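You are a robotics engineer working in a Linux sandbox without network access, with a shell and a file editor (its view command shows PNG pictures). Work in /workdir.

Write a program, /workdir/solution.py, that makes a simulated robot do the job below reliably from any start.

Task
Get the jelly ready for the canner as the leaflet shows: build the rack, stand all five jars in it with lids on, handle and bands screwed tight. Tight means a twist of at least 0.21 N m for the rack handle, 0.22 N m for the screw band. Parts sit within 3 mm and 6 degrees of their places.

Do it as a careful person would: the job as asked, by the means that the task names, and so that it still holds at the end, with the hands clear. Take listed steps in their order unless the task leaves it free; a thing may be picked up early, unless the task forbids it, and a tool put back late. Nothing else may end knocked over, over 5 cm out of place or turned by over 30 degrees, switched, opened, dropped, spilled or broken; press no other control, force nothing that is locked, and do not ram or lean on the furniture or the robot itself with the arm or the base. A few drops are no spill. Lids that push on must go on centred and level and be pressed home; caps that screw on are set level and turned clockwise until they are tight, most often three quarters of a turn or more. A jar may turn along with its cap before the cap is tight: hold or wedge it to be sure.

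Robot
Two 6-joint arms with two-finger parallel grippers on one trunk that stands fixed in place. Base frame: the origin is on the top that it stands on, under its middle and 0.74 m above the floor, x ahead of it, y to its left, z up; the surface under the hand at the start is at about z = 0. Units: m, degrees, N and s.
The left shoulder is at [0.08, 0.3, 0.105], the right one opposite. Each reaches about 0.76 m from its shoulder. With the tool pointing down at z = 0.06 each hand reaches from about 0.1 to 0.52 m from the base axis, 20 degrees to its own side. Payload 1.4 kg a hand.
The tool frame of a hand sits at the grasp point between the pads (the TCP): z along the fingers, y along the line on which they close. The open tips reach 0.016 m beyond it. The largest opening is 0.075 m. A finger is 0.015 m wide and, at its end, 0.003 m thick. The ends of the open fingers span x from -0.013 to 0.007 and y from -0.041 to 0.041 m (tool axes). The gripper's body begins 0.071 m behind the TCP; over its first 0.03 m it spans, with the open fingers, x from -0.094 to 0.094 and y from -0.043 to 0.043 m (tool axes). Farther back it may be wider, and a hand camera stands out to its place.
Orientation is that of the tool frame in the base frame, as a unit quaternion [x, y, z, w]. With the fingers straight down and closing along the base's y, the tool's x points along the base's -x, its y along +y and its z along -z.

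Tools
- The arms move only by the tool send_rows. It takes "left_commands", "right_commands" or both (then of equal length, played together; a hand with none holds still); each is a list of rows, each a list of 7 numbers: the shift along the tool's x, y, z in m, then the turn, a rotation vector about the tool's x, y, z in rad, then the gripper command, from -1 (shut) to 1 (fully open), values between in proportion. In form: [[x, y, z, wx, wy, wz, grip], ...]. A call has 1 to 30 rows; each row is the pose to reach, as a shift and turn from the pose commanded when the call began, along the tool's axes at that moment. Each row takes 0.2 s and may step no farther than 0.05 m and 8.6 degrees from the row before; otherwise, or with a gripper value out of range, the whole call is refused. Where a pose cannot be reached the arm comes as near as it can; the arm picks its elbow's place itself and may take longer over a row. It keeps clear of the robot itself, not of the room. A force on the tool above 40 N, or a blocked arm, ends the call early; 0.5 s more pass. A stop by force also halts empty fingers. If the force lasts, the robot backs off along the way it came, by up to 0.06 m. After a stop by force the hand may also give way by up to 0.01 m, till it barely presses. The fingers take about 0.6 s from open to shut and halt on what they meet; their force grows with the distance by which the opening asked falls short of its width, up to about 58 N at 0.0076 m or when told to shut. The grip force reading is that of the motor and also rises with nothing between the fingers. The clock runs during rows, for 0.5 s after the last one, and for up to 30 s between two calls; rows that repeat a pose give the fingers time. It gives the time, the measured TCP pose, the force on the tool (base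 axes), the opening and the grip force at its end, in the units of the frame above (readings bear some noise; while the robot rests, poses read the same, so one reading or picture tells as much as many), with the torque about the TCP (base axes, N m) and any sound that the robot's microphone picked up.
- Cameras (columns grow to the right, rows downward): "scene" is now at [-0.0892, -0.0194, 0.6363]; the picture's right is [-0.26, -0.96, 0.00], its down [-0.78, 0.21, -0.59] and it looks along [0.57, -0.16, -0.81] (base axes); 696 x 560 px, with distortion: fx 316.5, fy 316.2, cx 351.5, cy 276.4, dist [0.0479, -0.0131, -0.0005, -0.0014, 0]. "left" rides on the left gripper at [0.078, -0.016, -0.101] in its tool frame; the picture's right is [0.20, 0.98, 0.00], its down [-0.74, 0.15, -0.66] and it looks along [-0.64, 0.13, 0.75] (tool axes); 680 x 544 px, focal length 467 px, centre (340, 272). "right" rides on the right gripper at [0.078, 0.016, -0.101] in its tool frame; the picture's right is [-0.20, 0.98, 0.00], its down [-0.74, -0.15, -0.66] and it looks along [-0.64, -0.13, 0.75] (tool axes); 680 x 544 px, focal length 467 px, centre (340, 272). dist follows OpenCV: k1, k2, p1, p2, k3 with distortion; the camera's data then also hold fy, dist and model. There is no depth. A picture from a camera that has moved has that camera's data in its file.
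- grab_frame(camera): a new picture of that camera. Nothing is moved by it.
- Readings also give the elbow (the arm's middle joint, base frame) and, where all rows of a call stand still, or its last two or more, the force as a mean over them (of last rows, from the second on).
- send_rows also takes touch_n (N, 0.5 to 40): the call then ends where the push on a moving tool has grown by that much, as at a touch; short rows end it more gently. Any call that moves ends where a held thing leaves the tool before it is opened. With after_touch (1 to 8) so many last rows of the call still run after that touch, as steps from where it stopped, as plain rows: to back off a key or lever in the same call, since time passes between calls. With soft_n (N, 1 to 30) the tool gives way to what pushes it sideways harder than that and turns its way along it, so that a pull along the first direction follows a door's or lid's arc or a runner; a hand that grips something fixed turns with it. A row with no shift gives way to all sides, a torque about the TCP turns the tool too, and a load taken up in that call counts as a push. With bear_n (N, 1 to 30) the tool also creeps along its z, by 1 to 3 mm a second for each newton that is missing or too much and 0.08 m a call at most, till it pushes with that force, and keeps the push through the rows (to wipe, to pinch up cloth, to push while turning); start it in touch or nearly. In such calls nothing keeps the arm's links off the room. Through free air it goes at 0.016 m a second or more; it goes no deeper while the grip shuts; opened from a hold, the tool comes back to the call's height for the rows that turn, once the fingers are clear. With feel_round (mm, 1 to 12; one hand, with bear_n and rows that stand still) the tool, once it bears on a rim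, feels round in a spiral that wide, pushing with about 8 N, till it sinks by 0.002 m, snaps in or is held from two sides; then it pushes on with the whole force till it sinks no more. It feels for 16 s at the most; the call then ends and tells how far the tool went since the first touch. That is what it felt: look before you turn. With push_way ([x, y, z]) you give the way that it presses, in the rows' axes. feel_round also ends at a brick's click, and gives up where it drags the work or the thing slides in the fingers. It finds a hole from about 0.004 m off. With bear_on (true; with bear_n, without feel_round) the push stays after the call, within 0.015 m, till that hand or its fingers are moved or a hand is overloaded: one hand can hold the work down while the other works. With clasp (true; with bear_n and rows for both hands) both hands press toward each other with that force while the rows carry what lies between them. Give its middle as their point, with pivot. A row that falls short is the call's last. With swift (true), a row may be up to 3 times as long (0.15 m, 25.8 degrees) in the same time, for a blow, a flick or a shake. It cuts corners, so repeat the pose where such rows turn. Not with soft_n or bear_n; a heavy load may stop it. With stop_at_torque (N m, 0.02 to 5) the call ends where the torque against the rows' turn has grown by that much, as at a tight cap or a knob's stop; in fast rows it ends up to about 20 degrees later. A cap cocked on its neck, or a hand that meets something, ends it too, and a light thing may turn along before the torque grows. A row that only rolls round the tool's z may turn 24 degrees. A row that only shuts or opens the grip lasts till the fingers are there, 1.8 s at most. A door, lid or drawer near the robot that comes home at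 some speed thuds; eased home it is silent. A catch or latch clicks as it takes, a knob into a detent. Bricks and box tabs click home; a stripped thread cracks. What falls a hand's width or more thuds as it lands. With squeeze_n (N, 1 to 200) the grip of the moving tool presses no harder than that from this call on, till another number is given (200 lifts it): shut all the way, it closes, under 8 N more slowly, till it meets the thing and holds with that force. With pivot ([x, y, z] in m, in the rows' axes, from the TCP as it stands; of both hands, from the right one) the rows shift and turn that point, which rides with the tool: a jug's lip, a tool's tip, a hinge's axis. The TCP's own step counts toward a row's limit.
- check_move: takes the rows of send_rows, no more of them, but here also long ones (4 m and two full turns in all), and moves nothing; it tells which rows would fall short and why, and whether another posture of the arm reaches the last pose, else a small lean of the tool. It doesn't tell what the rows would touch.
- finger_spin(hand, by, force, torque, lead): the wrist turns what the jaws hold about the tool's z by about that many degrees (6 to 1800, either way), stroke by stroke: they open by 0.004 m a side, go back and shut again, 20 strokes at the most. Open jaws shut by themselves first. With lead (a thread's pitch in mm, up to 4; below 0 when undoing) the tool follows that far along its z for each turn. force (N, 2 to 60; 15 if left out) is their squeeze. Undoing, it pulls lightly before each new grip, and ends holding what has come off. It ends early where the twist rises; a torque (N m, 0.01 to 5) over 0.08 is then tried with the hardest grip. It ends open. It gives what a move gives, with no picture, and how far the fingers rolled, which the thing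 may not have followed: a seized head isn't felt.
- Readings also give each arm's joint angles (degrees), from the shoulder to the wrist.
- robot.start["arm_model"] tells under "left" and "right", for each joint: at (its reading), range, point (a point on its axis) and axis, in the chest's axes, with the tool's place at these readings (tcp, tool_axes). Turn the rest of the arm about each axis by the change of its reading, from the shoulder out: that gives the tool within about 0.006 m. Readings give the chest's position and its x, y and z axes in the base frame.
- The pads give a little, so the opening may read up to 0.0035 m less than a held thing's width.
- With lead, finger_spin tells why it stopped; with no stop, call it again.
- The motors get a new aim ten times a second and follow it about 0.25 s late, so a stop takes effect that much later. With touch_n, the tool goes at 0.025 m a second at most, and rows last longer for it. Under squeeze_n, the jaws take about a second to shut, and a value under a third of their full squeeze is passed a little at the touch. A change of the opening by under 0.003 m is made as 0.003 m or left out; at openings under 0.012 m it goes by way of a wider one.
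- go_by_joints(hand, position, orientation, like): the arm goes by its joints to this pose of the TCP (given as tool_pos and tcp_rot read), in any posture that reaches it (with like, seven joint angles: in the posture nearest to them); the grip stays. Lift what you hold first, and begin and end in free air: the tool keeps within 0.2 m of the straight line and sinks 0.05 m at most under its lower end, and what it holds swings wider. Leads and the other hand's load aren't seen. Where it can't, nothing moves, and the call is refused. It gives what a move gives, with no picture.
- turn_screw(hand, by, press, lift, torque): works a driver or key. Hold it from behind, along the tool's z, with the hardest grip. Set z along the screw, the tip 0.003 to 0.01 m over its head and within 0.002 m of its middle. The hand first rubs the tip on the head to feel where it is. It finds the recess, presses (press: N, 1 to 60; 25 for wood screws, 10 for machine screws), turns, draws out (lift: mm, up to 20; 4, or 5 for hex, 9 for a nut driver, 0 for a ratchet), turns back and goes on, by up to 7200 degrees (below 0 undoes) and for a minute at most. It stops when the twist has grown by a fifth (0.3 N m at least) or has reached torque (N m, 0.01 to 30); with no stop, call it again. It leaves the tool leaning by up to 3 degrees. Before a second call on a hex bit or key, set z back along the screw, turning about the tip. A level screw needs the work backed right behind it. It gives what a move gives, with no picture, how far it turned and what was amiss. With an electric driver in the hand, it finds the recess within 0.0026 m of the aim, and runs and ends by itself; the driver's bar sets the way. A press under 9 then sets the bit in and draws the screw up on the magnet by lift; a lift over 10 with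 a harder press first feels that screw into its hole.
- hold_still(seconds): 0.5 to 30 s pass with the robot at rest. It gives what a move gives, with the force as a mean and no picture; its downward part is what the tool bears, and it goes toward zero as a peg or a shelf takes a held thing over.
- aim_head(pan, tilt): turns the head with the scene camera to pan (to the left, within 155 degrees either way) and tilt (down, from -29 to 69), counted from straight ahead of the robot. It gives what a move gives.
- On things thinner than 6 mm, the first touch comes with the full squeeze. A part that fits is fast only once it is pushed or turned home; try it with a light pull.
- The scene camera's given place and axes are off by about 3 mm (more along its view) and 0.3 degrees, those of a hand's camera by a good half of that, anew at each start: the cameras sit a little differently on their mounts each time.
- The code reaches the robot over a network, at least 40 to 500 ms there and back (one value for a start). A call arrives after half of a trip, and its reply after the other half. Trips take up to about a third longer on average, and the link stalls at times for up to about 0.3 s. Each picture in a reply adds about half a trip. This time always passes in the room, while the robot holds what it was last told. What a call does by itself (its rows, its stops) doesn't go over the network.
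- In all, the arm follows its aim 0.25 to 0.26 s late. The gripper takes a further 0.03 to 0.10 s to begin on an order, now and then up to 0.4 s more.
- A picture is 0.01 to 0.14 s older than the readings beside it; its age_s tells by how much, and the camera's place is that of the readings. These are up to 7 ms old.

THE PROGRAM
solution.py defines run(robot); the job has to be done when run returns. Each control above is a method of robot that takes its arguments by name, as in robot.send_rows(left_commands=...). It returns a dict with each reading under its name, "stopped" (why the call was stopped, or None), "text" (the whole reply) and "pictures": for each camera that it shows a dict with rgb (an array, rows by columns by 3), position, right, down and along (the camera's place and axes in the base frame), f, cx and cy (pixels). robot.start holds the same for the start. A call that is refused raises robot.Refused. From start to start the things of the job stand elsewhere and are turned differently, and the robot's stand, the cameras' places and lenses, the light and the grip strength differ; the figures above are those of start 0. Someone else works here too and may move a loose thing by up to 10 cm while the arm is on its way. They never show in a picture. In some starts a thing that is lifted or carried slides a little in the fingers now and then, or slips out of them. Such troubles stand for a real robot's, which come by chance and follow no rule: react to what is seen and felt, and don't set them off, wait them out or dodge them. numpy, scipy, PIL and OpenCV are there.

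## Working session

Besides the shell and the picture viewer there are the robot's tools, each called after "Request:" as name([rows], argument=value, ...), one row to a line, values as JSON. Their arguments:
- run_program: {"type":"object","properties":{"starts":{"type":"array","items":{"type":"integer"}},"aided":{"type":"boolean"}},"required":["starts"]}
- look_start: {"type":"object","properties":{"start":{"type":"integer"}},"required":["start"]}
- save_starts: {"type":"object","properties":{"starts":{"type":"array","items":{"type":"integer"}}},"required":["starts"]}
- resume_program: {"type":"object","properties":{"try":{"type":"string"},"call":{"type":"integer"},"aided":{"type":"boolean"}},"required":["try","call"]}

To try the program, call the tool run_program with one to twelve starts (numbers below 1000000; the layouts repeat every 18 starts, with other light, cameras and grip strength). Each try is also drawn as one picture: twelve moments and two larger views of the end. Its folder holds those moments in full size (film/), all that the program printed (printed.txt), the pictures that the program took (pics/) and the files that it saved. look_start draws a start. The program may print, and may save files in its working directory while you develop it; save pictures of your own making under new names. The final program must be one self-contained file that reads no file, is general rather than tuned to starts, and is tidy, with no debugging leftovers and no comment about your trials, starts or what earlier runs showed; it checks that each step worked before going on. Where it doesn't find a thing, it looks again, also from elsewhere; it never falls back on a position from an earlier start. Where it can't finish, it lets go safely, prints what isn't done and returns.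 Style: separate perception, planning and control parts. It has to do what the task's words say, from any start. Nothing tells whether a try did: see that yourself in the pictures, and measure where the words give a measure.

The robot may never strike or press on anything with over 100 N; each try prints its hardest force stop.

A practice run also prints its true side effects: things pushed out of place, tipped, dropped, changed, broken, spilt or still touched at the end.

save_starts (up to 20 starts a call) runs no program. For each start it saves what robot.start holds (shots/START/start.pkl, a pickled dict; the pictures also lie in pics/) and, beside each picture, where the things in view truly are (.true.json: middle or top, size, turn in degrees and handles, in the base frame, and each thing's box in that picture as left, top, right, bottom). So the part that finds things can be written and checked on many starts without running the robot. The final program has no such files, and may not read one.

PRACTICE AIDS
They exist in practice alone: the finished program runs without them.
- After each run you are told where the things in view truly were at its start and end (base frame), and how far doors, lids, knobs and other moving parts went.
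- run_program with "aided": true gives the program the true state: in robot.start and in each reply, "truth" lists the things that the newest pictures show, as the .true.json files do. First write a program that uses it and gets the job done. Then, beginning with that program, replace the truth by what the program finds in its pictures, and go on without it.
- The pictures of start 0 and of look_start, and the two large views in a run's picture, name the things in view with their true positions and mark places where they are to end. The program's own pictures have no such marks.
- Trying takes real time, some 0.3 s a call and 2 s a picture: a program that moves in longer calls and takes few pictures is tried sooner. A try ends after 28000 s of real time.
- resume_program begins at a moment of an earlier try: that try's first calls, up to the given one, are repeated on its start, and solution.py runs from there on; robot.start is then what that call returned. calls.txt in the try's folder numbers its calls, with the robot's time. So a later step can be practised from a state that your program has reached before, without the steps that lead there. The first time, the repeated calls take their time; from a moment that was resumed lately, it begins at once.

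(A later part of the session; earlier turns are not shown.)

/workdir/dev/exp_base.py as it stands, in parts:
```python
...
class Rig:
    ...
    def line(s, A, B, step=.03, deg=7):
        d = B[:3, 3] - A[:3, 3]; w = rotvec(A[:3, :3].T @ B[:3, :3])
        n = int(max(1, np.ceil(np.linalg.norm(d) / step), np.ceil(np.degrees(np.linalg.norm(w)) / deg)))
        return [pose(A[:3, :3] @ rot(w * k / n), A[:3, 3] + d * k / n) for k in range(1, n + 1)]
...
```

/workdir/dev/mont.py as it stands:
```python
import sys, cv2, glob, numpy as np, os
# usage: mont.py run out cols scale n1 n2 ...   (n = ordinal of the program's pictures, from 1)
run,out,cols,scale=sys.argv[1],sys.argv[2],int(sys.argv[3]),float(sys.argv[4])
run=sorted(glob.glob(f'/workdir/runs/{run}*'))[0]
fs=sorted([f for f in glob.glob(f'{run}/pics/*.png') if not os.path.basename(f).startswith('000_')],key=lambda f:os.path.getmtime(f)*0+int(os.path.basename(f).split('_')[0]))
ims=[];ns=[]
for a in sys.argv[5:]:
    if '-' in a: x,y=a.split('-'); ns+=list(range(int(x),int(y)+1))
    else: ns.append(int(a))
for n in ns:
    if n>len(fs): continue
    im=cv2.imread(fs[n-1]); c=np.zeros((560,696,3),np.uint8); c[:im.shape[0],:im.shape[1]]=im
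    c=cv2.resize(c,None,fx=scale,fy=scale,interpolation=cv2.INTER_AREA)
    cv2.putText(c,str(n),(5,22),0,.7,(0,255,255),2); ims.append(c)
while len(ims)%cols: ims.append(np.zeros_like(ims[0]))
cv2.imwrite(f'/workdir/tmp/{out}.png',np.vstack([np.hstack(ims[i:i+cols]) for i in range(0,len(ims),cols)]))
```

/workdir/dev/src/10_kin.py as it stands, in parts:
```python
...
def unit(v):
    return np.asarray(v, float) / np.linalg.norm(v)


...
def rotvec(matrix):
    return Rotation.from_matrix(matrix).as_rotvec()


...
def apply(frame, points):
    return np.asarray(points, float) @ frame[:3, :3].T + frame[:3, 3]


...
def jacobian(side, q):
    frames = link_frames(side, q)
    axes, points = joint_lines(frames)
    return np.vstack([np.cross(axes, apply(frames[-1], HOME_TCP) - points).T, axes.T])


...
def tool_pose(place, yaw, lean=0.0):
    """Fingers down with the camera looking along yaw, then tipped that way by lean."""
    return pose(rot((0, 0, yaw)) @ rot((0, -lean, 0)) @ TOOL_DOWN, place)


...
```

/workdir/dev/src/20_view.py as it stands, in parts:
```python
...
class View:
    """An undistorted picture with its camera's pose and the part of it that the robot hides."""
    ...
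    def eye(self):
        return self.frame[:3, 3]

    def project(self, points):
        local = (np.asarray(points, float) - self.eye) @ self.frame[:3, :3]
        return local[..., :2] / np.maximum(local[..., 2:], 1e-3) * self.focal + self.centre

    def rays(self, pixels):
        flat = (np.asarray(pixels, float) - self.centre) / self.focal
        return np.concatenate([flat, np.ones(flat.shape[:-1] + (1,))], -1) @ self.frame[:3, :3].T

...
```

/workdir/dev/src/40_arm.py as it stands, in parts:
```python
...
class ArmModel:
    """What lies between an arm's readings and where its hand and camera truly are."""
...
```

Request:
run_program(starts=[15], aided=true)

```text
start 15: the program ran to its end; ended at 255 s after 190 calls; force stops 0; side effects: none; picture: runs/012_start15/film.png
truly, at the start (base frame, m): canning rack plate middle [0.322, 0.055, 0.026], turned -107.0 degrees; rack spacer middle [0.496, 0.069, 0.013], turned -45.0 degrees; jar divider middle [0.406, -0.225, 0.015], turned -90.0 degrees; small jelly jar middle [0.493, 0.461, 0.039], turned -79.0 degrees; flat jar lid middle [0.399, 0.279, 0.019], turned -90.0 degrees; small jelly jar middle [0.492, 0.356, 0.039], turned -69.0 degrees; flat jar lid middle [0.324, 0.454, 0.019], turned -90.0 degrees; small jelly jar middle [0.474, 0.279, 0.039], turned -90.0 degrees; flat jar lid middle [0.324, 0.366, 0.019], turned -90.0 degrees; small jelly jar middle [0.399, 0.455, 0.039], turned -90.0 degrees; flat jar lid middle [0.324, 0.278, 0.019], turned -90.0 degrees; small jelly jar middle [0.399, 0.367, 0.039], turned -90.0 degrees; flat jar lid middle [0.249, 0.454, 0.019], turned -90.0 degrees; rack handle middle [0.486, -0.337, 0.064], turned -90.0 degrees; screw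 band middle [0.202, 0.374, 0.013], turned -79.0 degrees; screw band middle [0.216, 0.236, 0.012], turned -133.0 degrees
truly, at the end (base frame, m): canning rack plate middle [0.322, 0.055, 0.026], turned -107.0 degrees; rack spacer middle [0.496, 0.069, 0.013], turned -45.0 degrees; jar divider middle [0.406, -0.225, 0.015], turned -90.0 degrees; small jelly jar middle [0.493, 0.461, 0.039], turned -79.0 degrees; flat jar lid middle [0.399, 0.279, 0.019], turned -90.0 degrees; small jelly jar middle [0.492, 0.356, 0.039], turned -69.0 degrees; flat jar lid middle [0.324, 0.454, 0.019], turned -90.0 degrees; small jelly jar middle [0.458, 0.302, 0.039], turned -92.0 degrees; flat jar lid middle [0.324, 0.366, 0.019], turned -90.0 degrees; small jelly jar middle [0.399, 0.455, 0.039], turned -90.0 degrees; flat jar lid middle [0.324, 0.278, 0.019], turned -90.0 degrees; small jelly jar middle [0.399, 0.367, 0.039], turned -90.0 degrees; rack handle middle [0.486, -0.337, 0.064], turned -90.0 degrees; screw band middle [0.202, 0.374, 0.013], turned -79.0 degrees; screw band middle [0.216, 0.236, 0.012], turned -133.0 degrees; screw band middle [0.162, -0.18, 0.007], turned -56.0 degrees
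cal [66, 65, 34, 65, 31, 62, 67, 63, 62, 28, 57, 41, 66, 66] [1.  0.2 0.6 0.9 1.4 1.  0.7 1.4 1.  0.2 0.8 0.8 0.4 0.5] [0.3241 0.0546] 0.5
```

```bash
cd /workdir; python dev/mont.py 012_start15 m1 6 0.38 15-34; python dev/mont.py 012_start15 m2 6 0.38 35-62
```

```text
(no output)
```

View /workdir/tmp/m1.png

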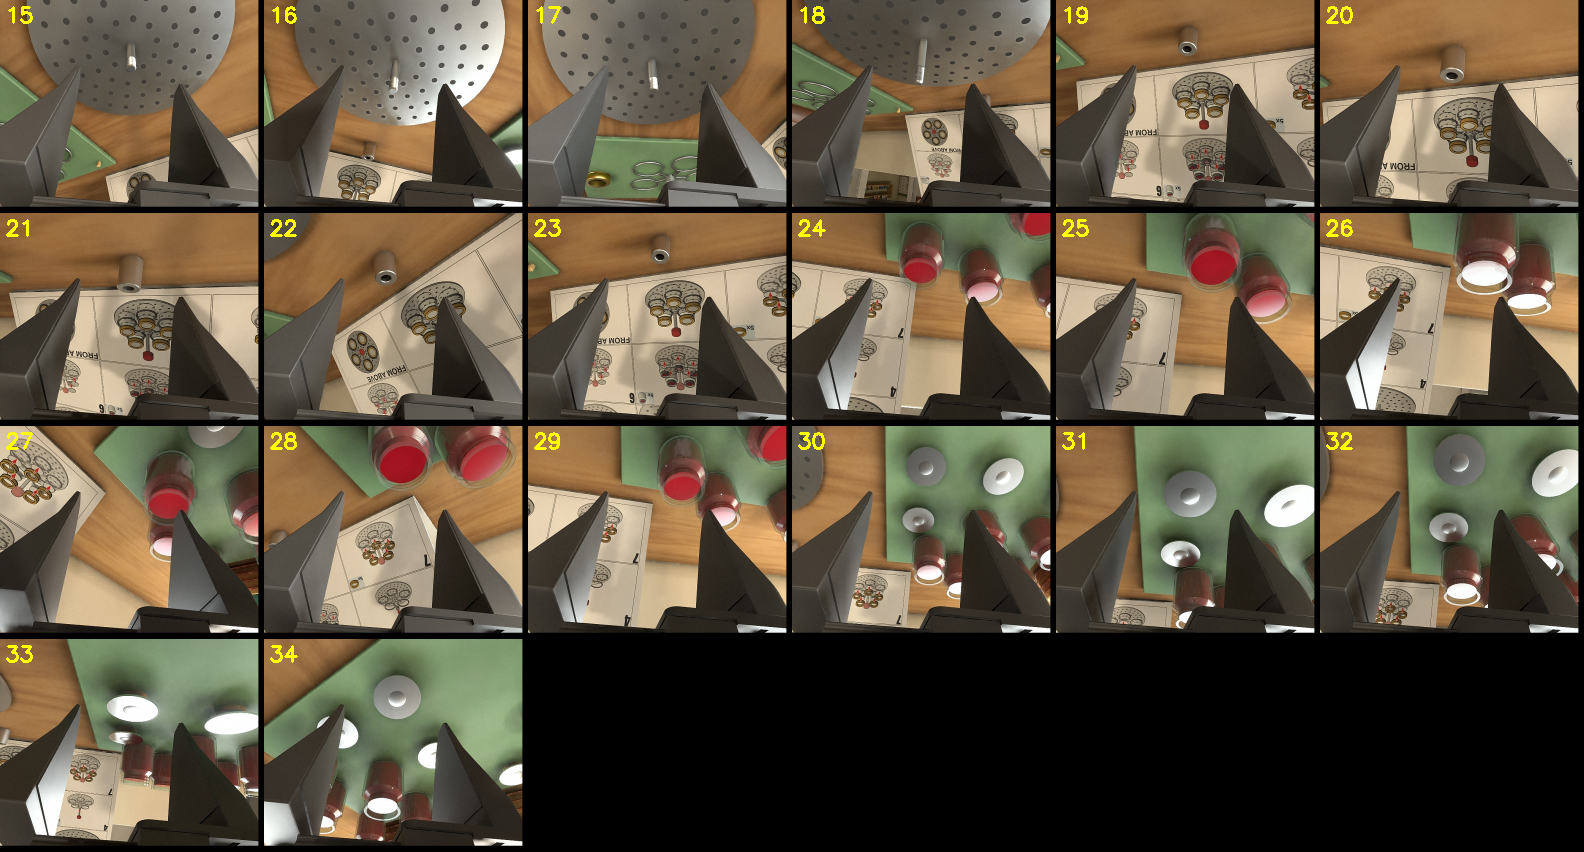

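View /workdir/tmp/m2.png

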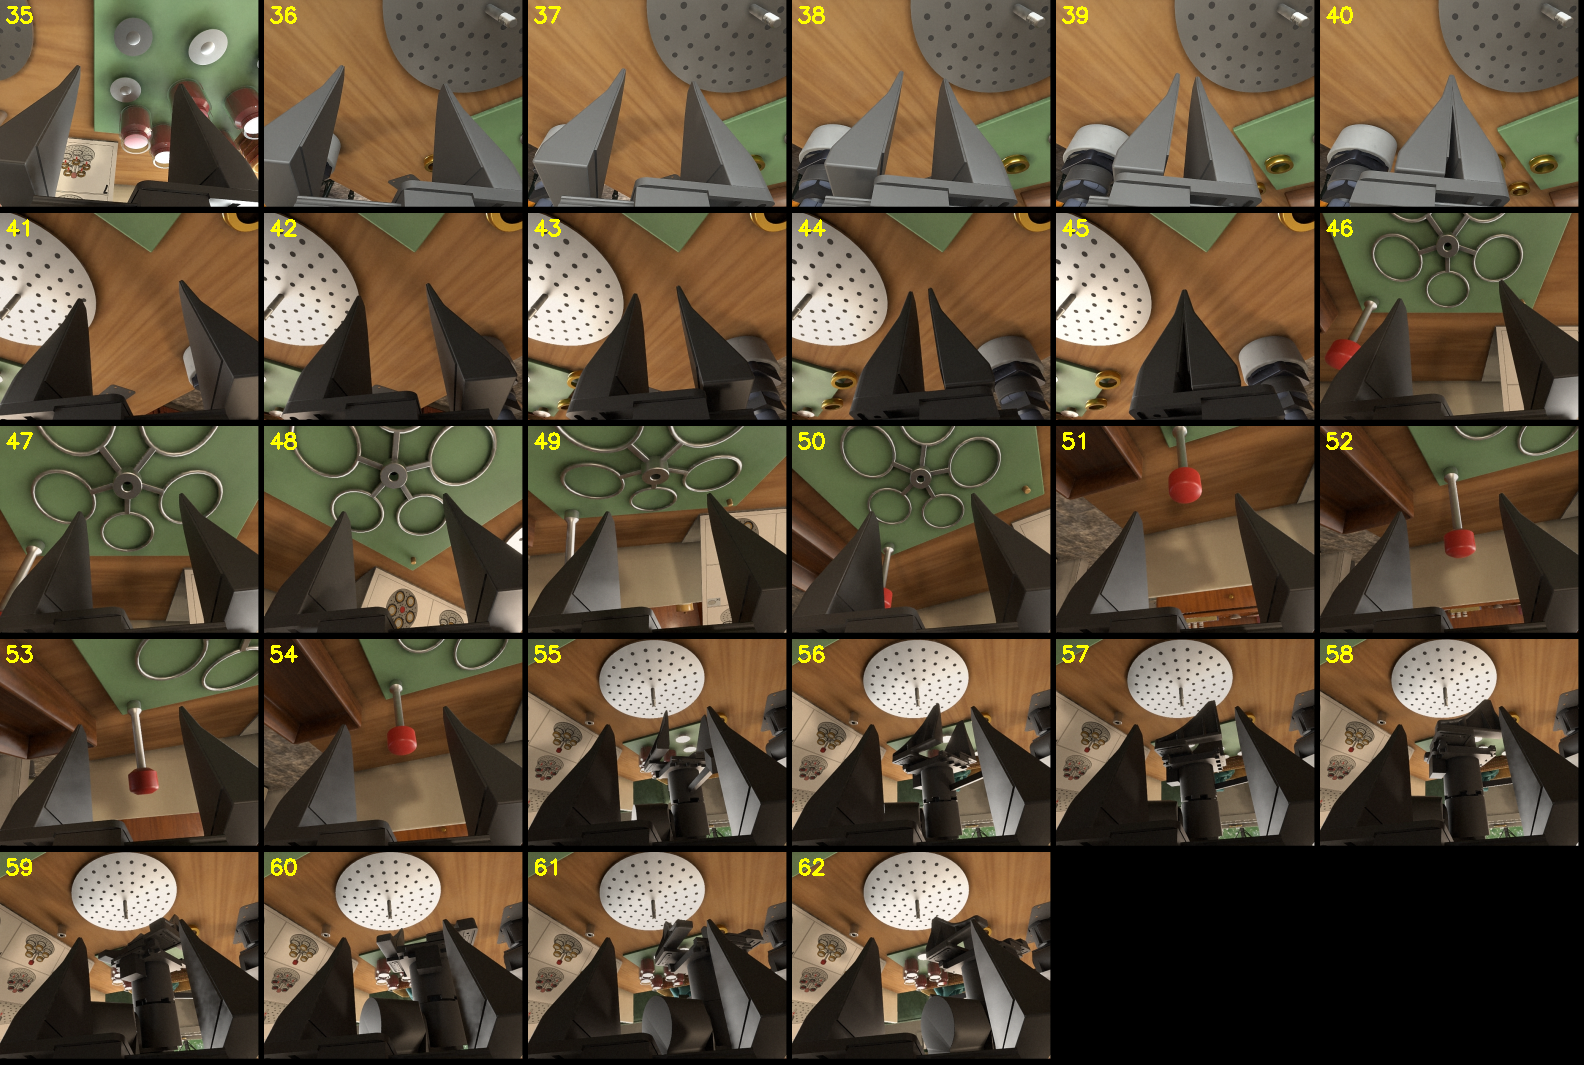

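```bash
cd /workdir; cat > dev/lib.py <<'E'
import sys, glob, os, pickle, cv2, numpy as np
np.set_printoptions(precision=3,suppress=True,linewidth=190)
exec(''.join(open(f).read() for f in sorted(glob.glob('/workdir/dev/src/*.py'))))
def load(run):
    run=sorted(glob.glob(f'/workdir/runs/{run}*'))[0]
    log=pickle.load(open(run+'/log.pkl','rb'))
    fs=sorted([f for f in glob.glob(f'{run}/pics/*.png') if not os.path.basename(f).startswith('000_')],key=lambda f:int(os.path.basename(f).split('_')[0]))
    pics=[e for e in log if 'pic' in e]
    if len(fs)!=len(pics): print('pics',len(fs),len(pics))
    for e,f in zip(pics,fs):
        e['cam']=list(e['pic'])[0]; e['p']=e['pic'][e['cam']]; e['file']=f
    return log,[None]+pics
def picture(e): return dict(e['p'],rgb=cv2.imread(e['file'])[:,:,::-1].copy())
def view_of(e):
    v=View(picture(e),e['state'][e['cam']]['cam'] if e['cam']!='scene' and 'state' in e else None)
    return v
def grid(ims,cols,out):
    ims=list(ims)
    while len(ims)%cols: ims.append(np.zeros_like(ims[0]))
    cv2.imwrite(f'/workdir/tmp/{out}.png',np.vstack([np.hstack(ims[i:i+cols]) for i in range(0,len(ims),cols)])[:,:,::-1])
E
cat > tmp/k.py <<'E'
exec(open('dev/lib.py').read())
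log,pics=load('012')
vals=[n for e in log for n in e.get('notes',[]) if 'values' in n][0]['values']
for s in vals: print(s,np.degrees(vals[s][:6]),vals[s][6:9]*1e3,np.degrees(vals[s][9:12]),vals[s][12:])
m=ArmModel('right',vals['right'])
P=[e for e in log if e['tag']=='press' and e['name']=='hold_still']
for e in P:
    st=e['state']['right']; J=jacobian('right',st['read']); F=np.r_[e['right_mean force'],e['right_torque']]
    print(e.get('notes',[{}])[0].get('F'),st['tool'][:3,3]*1e3,np.degrees(rotvec(st['tool'][:3,:3]@tool_pose((0,0,0),.8)[:3,:3].T)).round(1),'F',F.round(2),'lag',np.degrees(st['aim']-st['read']).round(2),'tau',(-J.T@F).round(2))
print(e['text'])
E
python tmp/k.py
```

```text
left [ 0.326  0.007  0.248 -0.424  0.435  0.954] [-0.888 -0.798  5.248] [-0.112  0.05   0.101] [-0.521 -0.089 -0.012  0.018]
right [ 0.886 -0.042 -0.056 -0.778  2.466 -0.79 ] [ 0.364 -0.34   3.423] [-0.051 -0.116 -0.126] [-0.559 -0.041 -0.18   0.02 ]
None [250.284 -91.287  23.276] [-0.2  0.   0.1] F [-0.45  0.24  1.21 -0.07  0.04 -0.02] lag [-0.16  0.61  0.3  -0.44 -0.08 -0.24] tau [-0.12  0.23  0.1  -0.17  0.07 -0.05]
None [250.435 -90.742  22.726] [-0.1 -0.1 -0.2] F [-0.22 -1.1   0.75  0.    0.02  0.02] lag [ 0.37  0.73 -0.   -0.67 -0.16  0.19] tau [ 0.14  0.11 -0.19 -0.28 -0.08  0.05]
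None [250.774 -90.166  21.745] [ 0.1 -0.  -0. ] F [-0.07 -0.31  3.87 -0.03 -0.02 -0.06] lag [ 0.14  0.76  0.74 -0.83 -0.45 -0.38] tau [ 0.1   0.98  0.63 -0.25 -0.03 -0.06]
None [250.473 -89.73   21.693] [-0.  -0.2  0.1] F [ 1.13 -0.32  5.5   0.02  0.03  0.03] lag [ 0.23  0.93  1.01 -1.24 -0.12 -0.04] tau [ 0.27  1.48  1.21 -0.13 -0.09  0.06]
None [250.549 -89.757  21.535] [ 0.  -0.1  0. ] F [ 1.08  0.28  6.84 -0.04 -0.04  0.02] lag [ 0.03  1.08  1.27 -1.65 -0.51 -0.03] tau [ 0.16  1.86  1.6  -0.09 -0.09  0.03]
None [250.664 -89.814  21.486] [-0.  -0.2  0.1] F [ 0.93  0.7   8.62 -0.06 -0.01  0.03] lag [-0.02  1.27  1.51 -2.05 -0.13 -0.05] tau [ 0.04  2.31  1.97 -0.16 -0.01  0.02]
None [250.664 -89.948  21.365] [ 0.1 -0.  -0. ] F [ 1.33  1.05  9.76 -0.1  -0.02  0.  ] lag [ 0.1   1.43  1.76 -2.49 -0.46  0.01] tau [ 0.09  2.63  2.33 -0.1  -0.03 -0.01]
None [251.193 -90.354  21.311] [-0.  -0.2 -0. ] F [ 1.62  1.56 11.33 -0.13  0.04 -0.02] lag [ 0.13  1.61  2.   -2.91 -0.11  0.02] tau [ 0.07  3.03  2.76 -0.1   0.02 -0.05]
(0, 0, -4) [251.482 -90.84   22.119] [ 0.  -0.1 -0.1] F [ 0.53  1.21  3.61 -0.07  0.04 -0.01] lag [ 0.14  0.74  0.55 -0.46  0.05 -0.02] tau [-0.1   0.97  1.02  0.05  0.09 -0.04]
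(0, 0, -8) [250.607 -90.34   21.797] [-0.1 -0.2  0.1] F [-0.06  0.45  6.41  0.01  0.01 -0.02] lag [ 0.18  1.45  1.05 -1.14  0.01 -0.03] tau [-0.08  1.7   1.3  -0.23  0.13 -0.05]
(0, 0, -16) [250.93  -90.929  21.053] [-0.2 -0.1 -0. ] F [-0.55 -0.41 12.77  0.01 -0.06  0.02] lag [ 0.    2.84  2.09 -1.59  0.   -0.03] tau [-0.06  3.32  2.21 -0.71  0.09 -0.01]
(0, 0, -24) [250.623 -91.13   20.537] [-0.3 -0.1 -0.1] F [ 1.1   1.23 19.93 -0.06 -0.03  0.04] lag [-0.02  4.28  3.12 -1.63  0.02 -0.09] tau [-0.04  5.31  4.24 -0.56  0.12 -0.  ]
(5, 0, -24) [251.989 -91.886  20.043] [-0.5 -0.1 -0.2] F [-3.03  0.98 15.07  0.03 -0.03 -0.02] lag [-0.58  3.15  2.4  -2.77  2.85 -0.9 ] tau [-0.8   3.86  2.39 -0.99  0.6  -0.17]
(-5, 0, -24) [247.862 -91.002  19.464] [-0.4  0.5  0.2] F [ 5.35  1.93 19.5  -0.12 -0.17  0.01] lag [ 0.79  3.55  3.81 -0.65 -3.63  0.83] tau [ 0.76  5.5   5.33  0.3  -0.45  0.07]
(0, 5, -24) [247.807 -89.256  19.793] [-0.1  0.5  0.3] F [-0.65 -2.01 14.1  -0.08 -0.08  0.04] lag [ 0.03  3.14  1.69 -3.39 -2.14  0.77] tau [ 0.19  3.52  1.98 -1.12 -0.13  0.05]
(0, -5, -24) [249.185 -92.851  19.178] [-0.7  0.3  0.1] F [-0.2   6.34 19.95 -0.01 -0.06  0.04] lag [-1.01  3.59  3.77 -0.51  3.7  -0.86] tau [-1.26  5.58  5.22  0.14  0.86 -0.2 ]
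(0, 0, -12) [249.452 -91.073  20.941] [-0.3  0.2  0. ] F [-0.82  0.23  5.28 -0.05 -0.07  0.04] lag [-0.07  1.27  1.01 -1.57 -0.31 -0.04] tau [-0.26  1.36  0.87 -0.33  0.09 -0.  ]
(0, 0, 0) [249.91  -90.633  21.366] [-0.2  0.1  0. ] F [ 0.15  0.59 -0.34  0.01  0.02 -0.03] lag [-0.09 -0.18 -0.03 -0.77  0.07 -0.07] tau [-0.05 -0.05  0.11  0.14  0.07 -0.04]
t: 220.2
left_tool_pos: [0.4063, 0.3025, 0.2082]
left_tcp_rot: [-0.013, 0.984, 0.008, 0.175]
left_wrist_force: [-0.6, -0.2, -0.5]
left_mean force: [-0.21, -0.12, -0.24]
left_torque: [0.02, 0.03, -0.01]
left_gripper_width: 0.0751
left_grasp_force: 0.1
left_joint angles: [0.0, 10.3, 0.0, 74.0, 75.6, 91.2, 1.3]
left_elbow: [0.1272, 0.2998, 0.3648]
right_tool_pos: [0.2469, -0.0895, 0.024]
right_tcp_rot: [-0.375, 0.927, 0.018, -0.013]
right_wrist_force: [-0.2, 0.9, -0.7]
right_mean force: [0.15, 0.59, -0.34]
right_torque: [0.01, 0.02, -0.03]
right_gripper_width: 0.0
right_grasp_force: 45.9
right_joint angles: [46.5, 16.2, 0.0, 109.7, 54.6, 87.5, 2.4]
right_elbow: [0.124, -0.232, 0.3591]
chest position: [-0.0001, -0.0, 0.105]
chest axes: [[1.0, 0.0, 0.0], [0.0, 1.0, 0.0], [0.0, 0.0, 1.0]]
head pan, tilt: [5.0, 61.3]
```

```bash
cd /workdir; cat > tmp/k.py <<'E'
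exec(open('dev/lib.py').read())
log,pics=load('012')
ims=[]
for n in (36,38,41,43):
    im=picture(pics[n])['rgb']; im=(255*(im/255.)**.6).astype(np.uint8)[140:].copy()
    im=cv2.resize(im,None,fx=1.25,fy=1.25)
    for u in range(0,680,50): cv2.line(im,(int(u*1.25),0),(int(u*1.25),8),(255,255,0)); cv2.putText(im,str(u),(int(u*1.25),20),0,.35,(255,255,0))
    for v in range(150,544,50): cv2.line(im,(0,int((v-140)*1.25)),(8,int((v-140)*1.25)),(255,255,0)); cv2.putText(im,str(v),(10,int((v-140)*1.25)+4),0,.35,(255,255,0))
    ims.append(im)
grid(ims,2,'c1'); print([pics[n]['state'][pics[n]['cam']]['width'] for n in range(36,46)])
E
python tmp/k.py
```

```text
[0.0751, 0.05, 0.03, 0.0118, 0.0, 0.0751, 0.05, 0.03, 0.0118, 0.0]
```

View /workdir/tmp/c1.png

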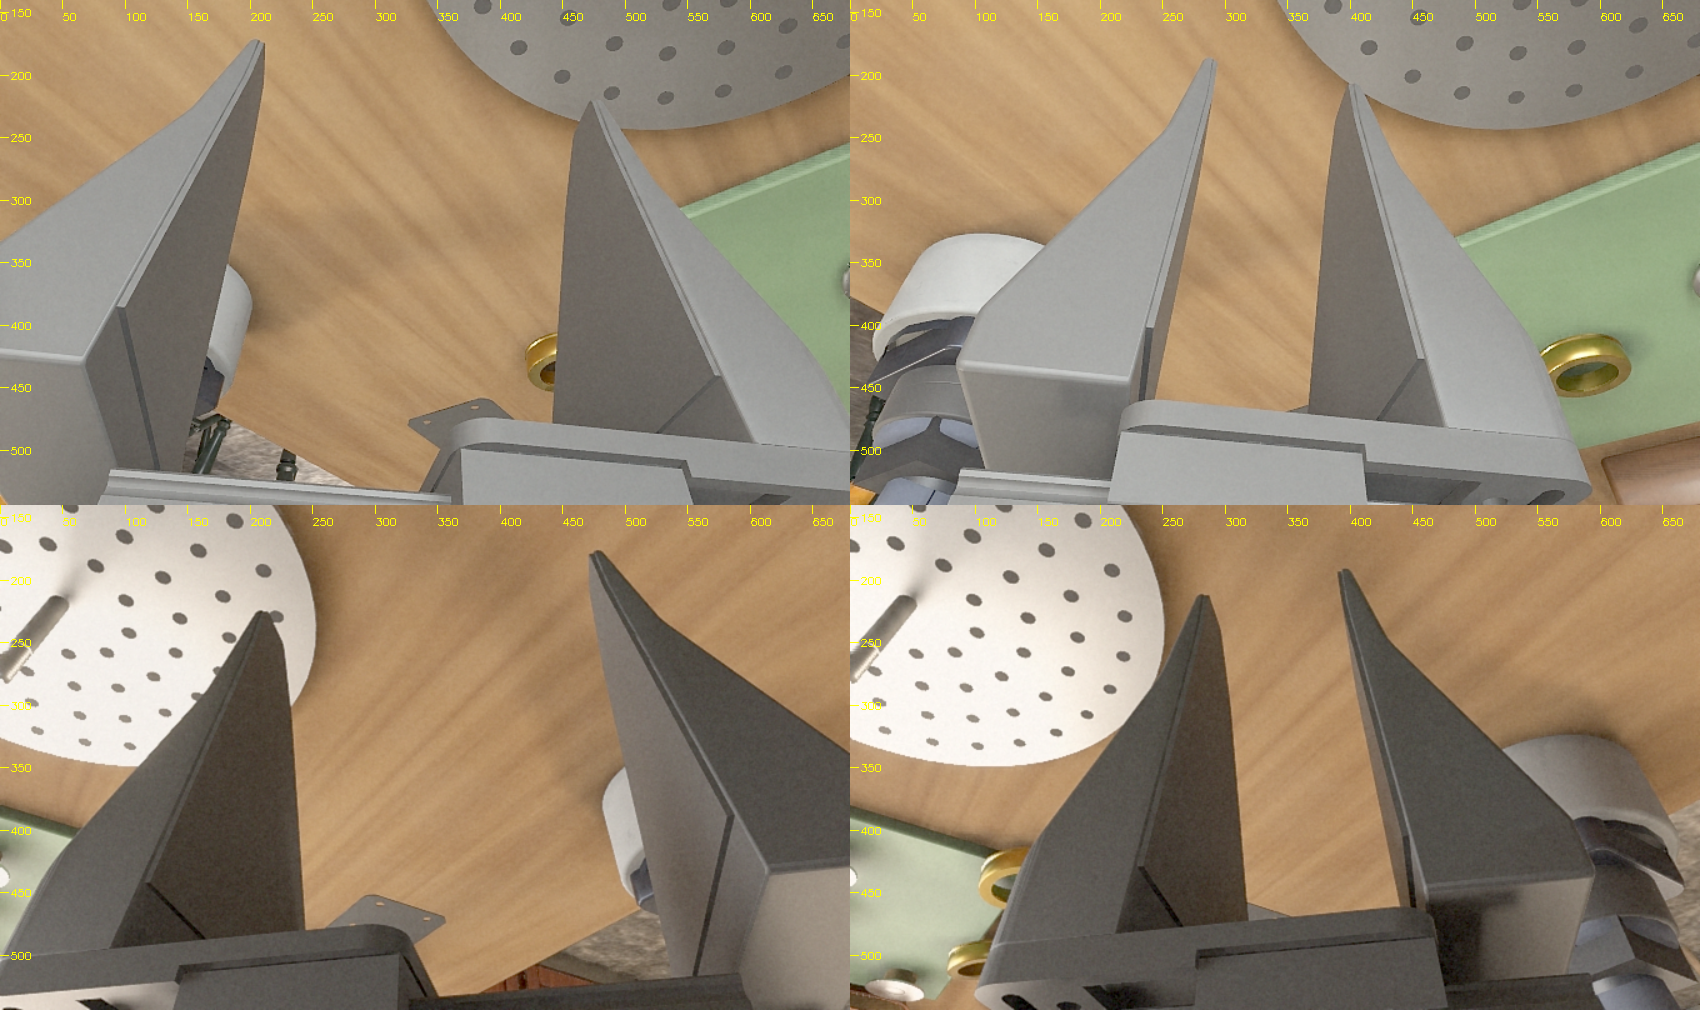

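```bash
cd /workdir; cat > tmp/k.py <<'E'
exec(open('dev/lib.py').read())
log,pics=load('012')
vals=[n for e in log for n in e.get('notes',[]) if 'values' in n][0]['values']
def px(p,col,row): return np.array([(p[0]-850*col)/1.25,(p[1]-505*row)/1.25+140])
def tri(side,sg,a,b,M):
    row=int(side=='right'); v=View(picture(pics[36]),M)
    A=[];B=[]
    for p,col,w in ((a,0,.0751),(b,1,.03)):
        r=unit(v.rays(px(p,col,row))); Pm=np.eye(3)-np.outer(r,r); A.append(Pm); B.append(Pm@(v.eye-[0,sg*w/2,0]))
    return np.linalg.lstsq(np.vstack(A),np.hstack(B),rcond=None)[0]*1e3
def plane(side,sg,a,M,col=0):
    v=View(picture(pics[36]),M); r=v.rays(px(a,col,int(side=='right'))); y=sg*(.0751,.03)[col]/2
    return (v.eye+r*(y-v.eye[1])/r[1])*1e3
for name,M in (('cal',lambda s:ArmModel(s,vals[s]).mount),('nom',camera_mount)):
    print(name)
    for side,sg,n,a,b in (('left',-1,'tip in',(265,43),(1216,62)),('left',-1,'tip out',(255,40),(1207,59)),('left',-1,'kink',(192,108),(1166,127)),('left',-1,'padcorner',(125,307),(1153,328)),('left',-1,'base in',(83,360),(1133,377)),
        ('left',1,'tip in',(590,101),(1350,83)),('left',1,'padcorner',(714,376),(1418,358)),('left',1,'slide corner',(455,420),(1124,402)),('left',1,'base',(757,442),(1448,427)),('left',1,'far tip',(573,140),(1336,122)),
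        ('right',1,'tip in',(590,553),(1338,572)),('right',1,'kink',(661,620),(1390,641)),('right',1,'padcorner',(727,814),(1403,835)),('right',-1,'tip in',(268,611),(1209,595)),('right',-1,'padcorner',(152,883),(1144,866))):
        print(side,sg,n,tri(side,sg,a,b,M(side)).round(1))
M=ArmModel('left',vals['left']).mount
for p in ((590,101),(573,140),(565,220),(553,420),(714,376)): print(p,plane('left',1,p,M).round(1))
for p in ((265,43),(263,85),(250,170),(180,470)): print(p,plane('left',-1,p,M).round(1))
E
python tmp/k.py; cat > tmp/k2.py <<'E'
exec(open('dev/lib.py').read())
log,pics=load('012')
ims=[]
for n in range(55,63):
    e=pics[n]; v=view_of(e); T=e['state']['left']['tool']; im=(255*(v.rgb/255.)**.5).astype(np.uint8)
    c=v.project(apply(T,[-.03,0,-.05])); s=2.2; h=115
    A=np.array([[-s,0,s*(c[0]+h)],[0,-s,s*(c[1]+h)]]); im=cv2.warpAffine(im,A,(int(2*h*s),)*2,flags=cv2.INTER_CUBIC)
    def P(p): return tuple((A@np.r_[v.project(apply(T,p)),1]).round().astype(int))
    for sg in (1,-1):
        pts=[(.004,sg*.0375,.016),(-.006,sg*.0375,.016),(-.04,sg*.0375,-.035),(-.085,sg*.0375,-.06),(.011,sg*.0375,-.058),(.011,sg*.067,-.058),(-.085,sg*.067,-.06)]
        for p in pts: cv2.circle(im,P(p),2,(255,0,0) if sg>0 else (0,0,255),-1)
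    for x in (-.094,.006):
        for y in(-.043,.043): cv2.circle(im,P((x,y,-.071)),3,(0,255,0),1)
    cv2.circle(im,P((.078,-.016,-.101)),3,(255,255,0),1)
    ims.append(im)
grid(ims,4,'c1')
E
python tmp/k2.py
```

```text
cal
left -1 tip in [ 4.2 -0.1 18.1]
left -1 tip out [ 4.8 -2.2 17.7]
left -1 kink [ 5.1 -7.7 -9.6]
left -1 padcorner [  5.7  -3.5 -52.7]
left -1 base in [  7.5  -4.7 -61.1]
left 1 tip in [ 4.1  1.5 18.7]
left 1 padcorner [  5.7   3.6 -52.9]
left 1 slide corner [  4.4 -35.4 -62.5]
left 1 base [  6.4   5.5 -62.7]
left 1 far tip [-6.2  0.7 16.4]
right 1 tip in [ 4.8  0.6 14.8]
right 1 kink [  3.3   8.5 -10.2]
right 1 padcorner [  4.7   4.  -53.4]
right -1 tip in [ 4.   0.3 15.7]
right -1 padcorner [  3.8  -3.3 -53.4]
nom
left -1 tip in [ 7.3  0.  13.7]
left -1 tip out [ 7.9 -2.1 13.3]
left -1 kink [  8.2  -7.5 -14. ]
left -1 padcorner [  8.7  -3.2 -57.1]
left -1 base in [ 10.5  -4.5 -65.5]
left 1 tip in [ 7.2  1.6 14.5]
left 1 padcorner [  8.7   3.9 -57.2]
left 1 slide corner [  7.4 -35.1 -66.9]
left 1 base [  9.4   5.8 -66.9]
left 1 far tip [-3.1  0.9 12.2]
right 1 tip in [ 6.8  1.  12. ]
right 1 kink [  5.3   8.7 -13. ]
right 1 padcorner [  6.8   4.2 -56.3]
right -1 tip in [ 6.   0.6 13.1]
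right -1 padcorner [  5.8  -3.2 -56. ]
(590, 101) [ 5.7 37.5 15.5]
(573, 140) [-5.5 37.6 14.7]
(565, 220) [-18.6  37.6  -0.1]
(553, 420) [-44.7  37.6 -36.6]
(714, 376) [ 10.   37.6 -55.8]
(265, 43) [  4.6 -37.6  17.7]
(263, 85) [ -6.  -37.6  16.8]
(250, 170) [-21.3 -37.6   4. ]
(180, 470) [-45.3 -37.6 -52.7]
```

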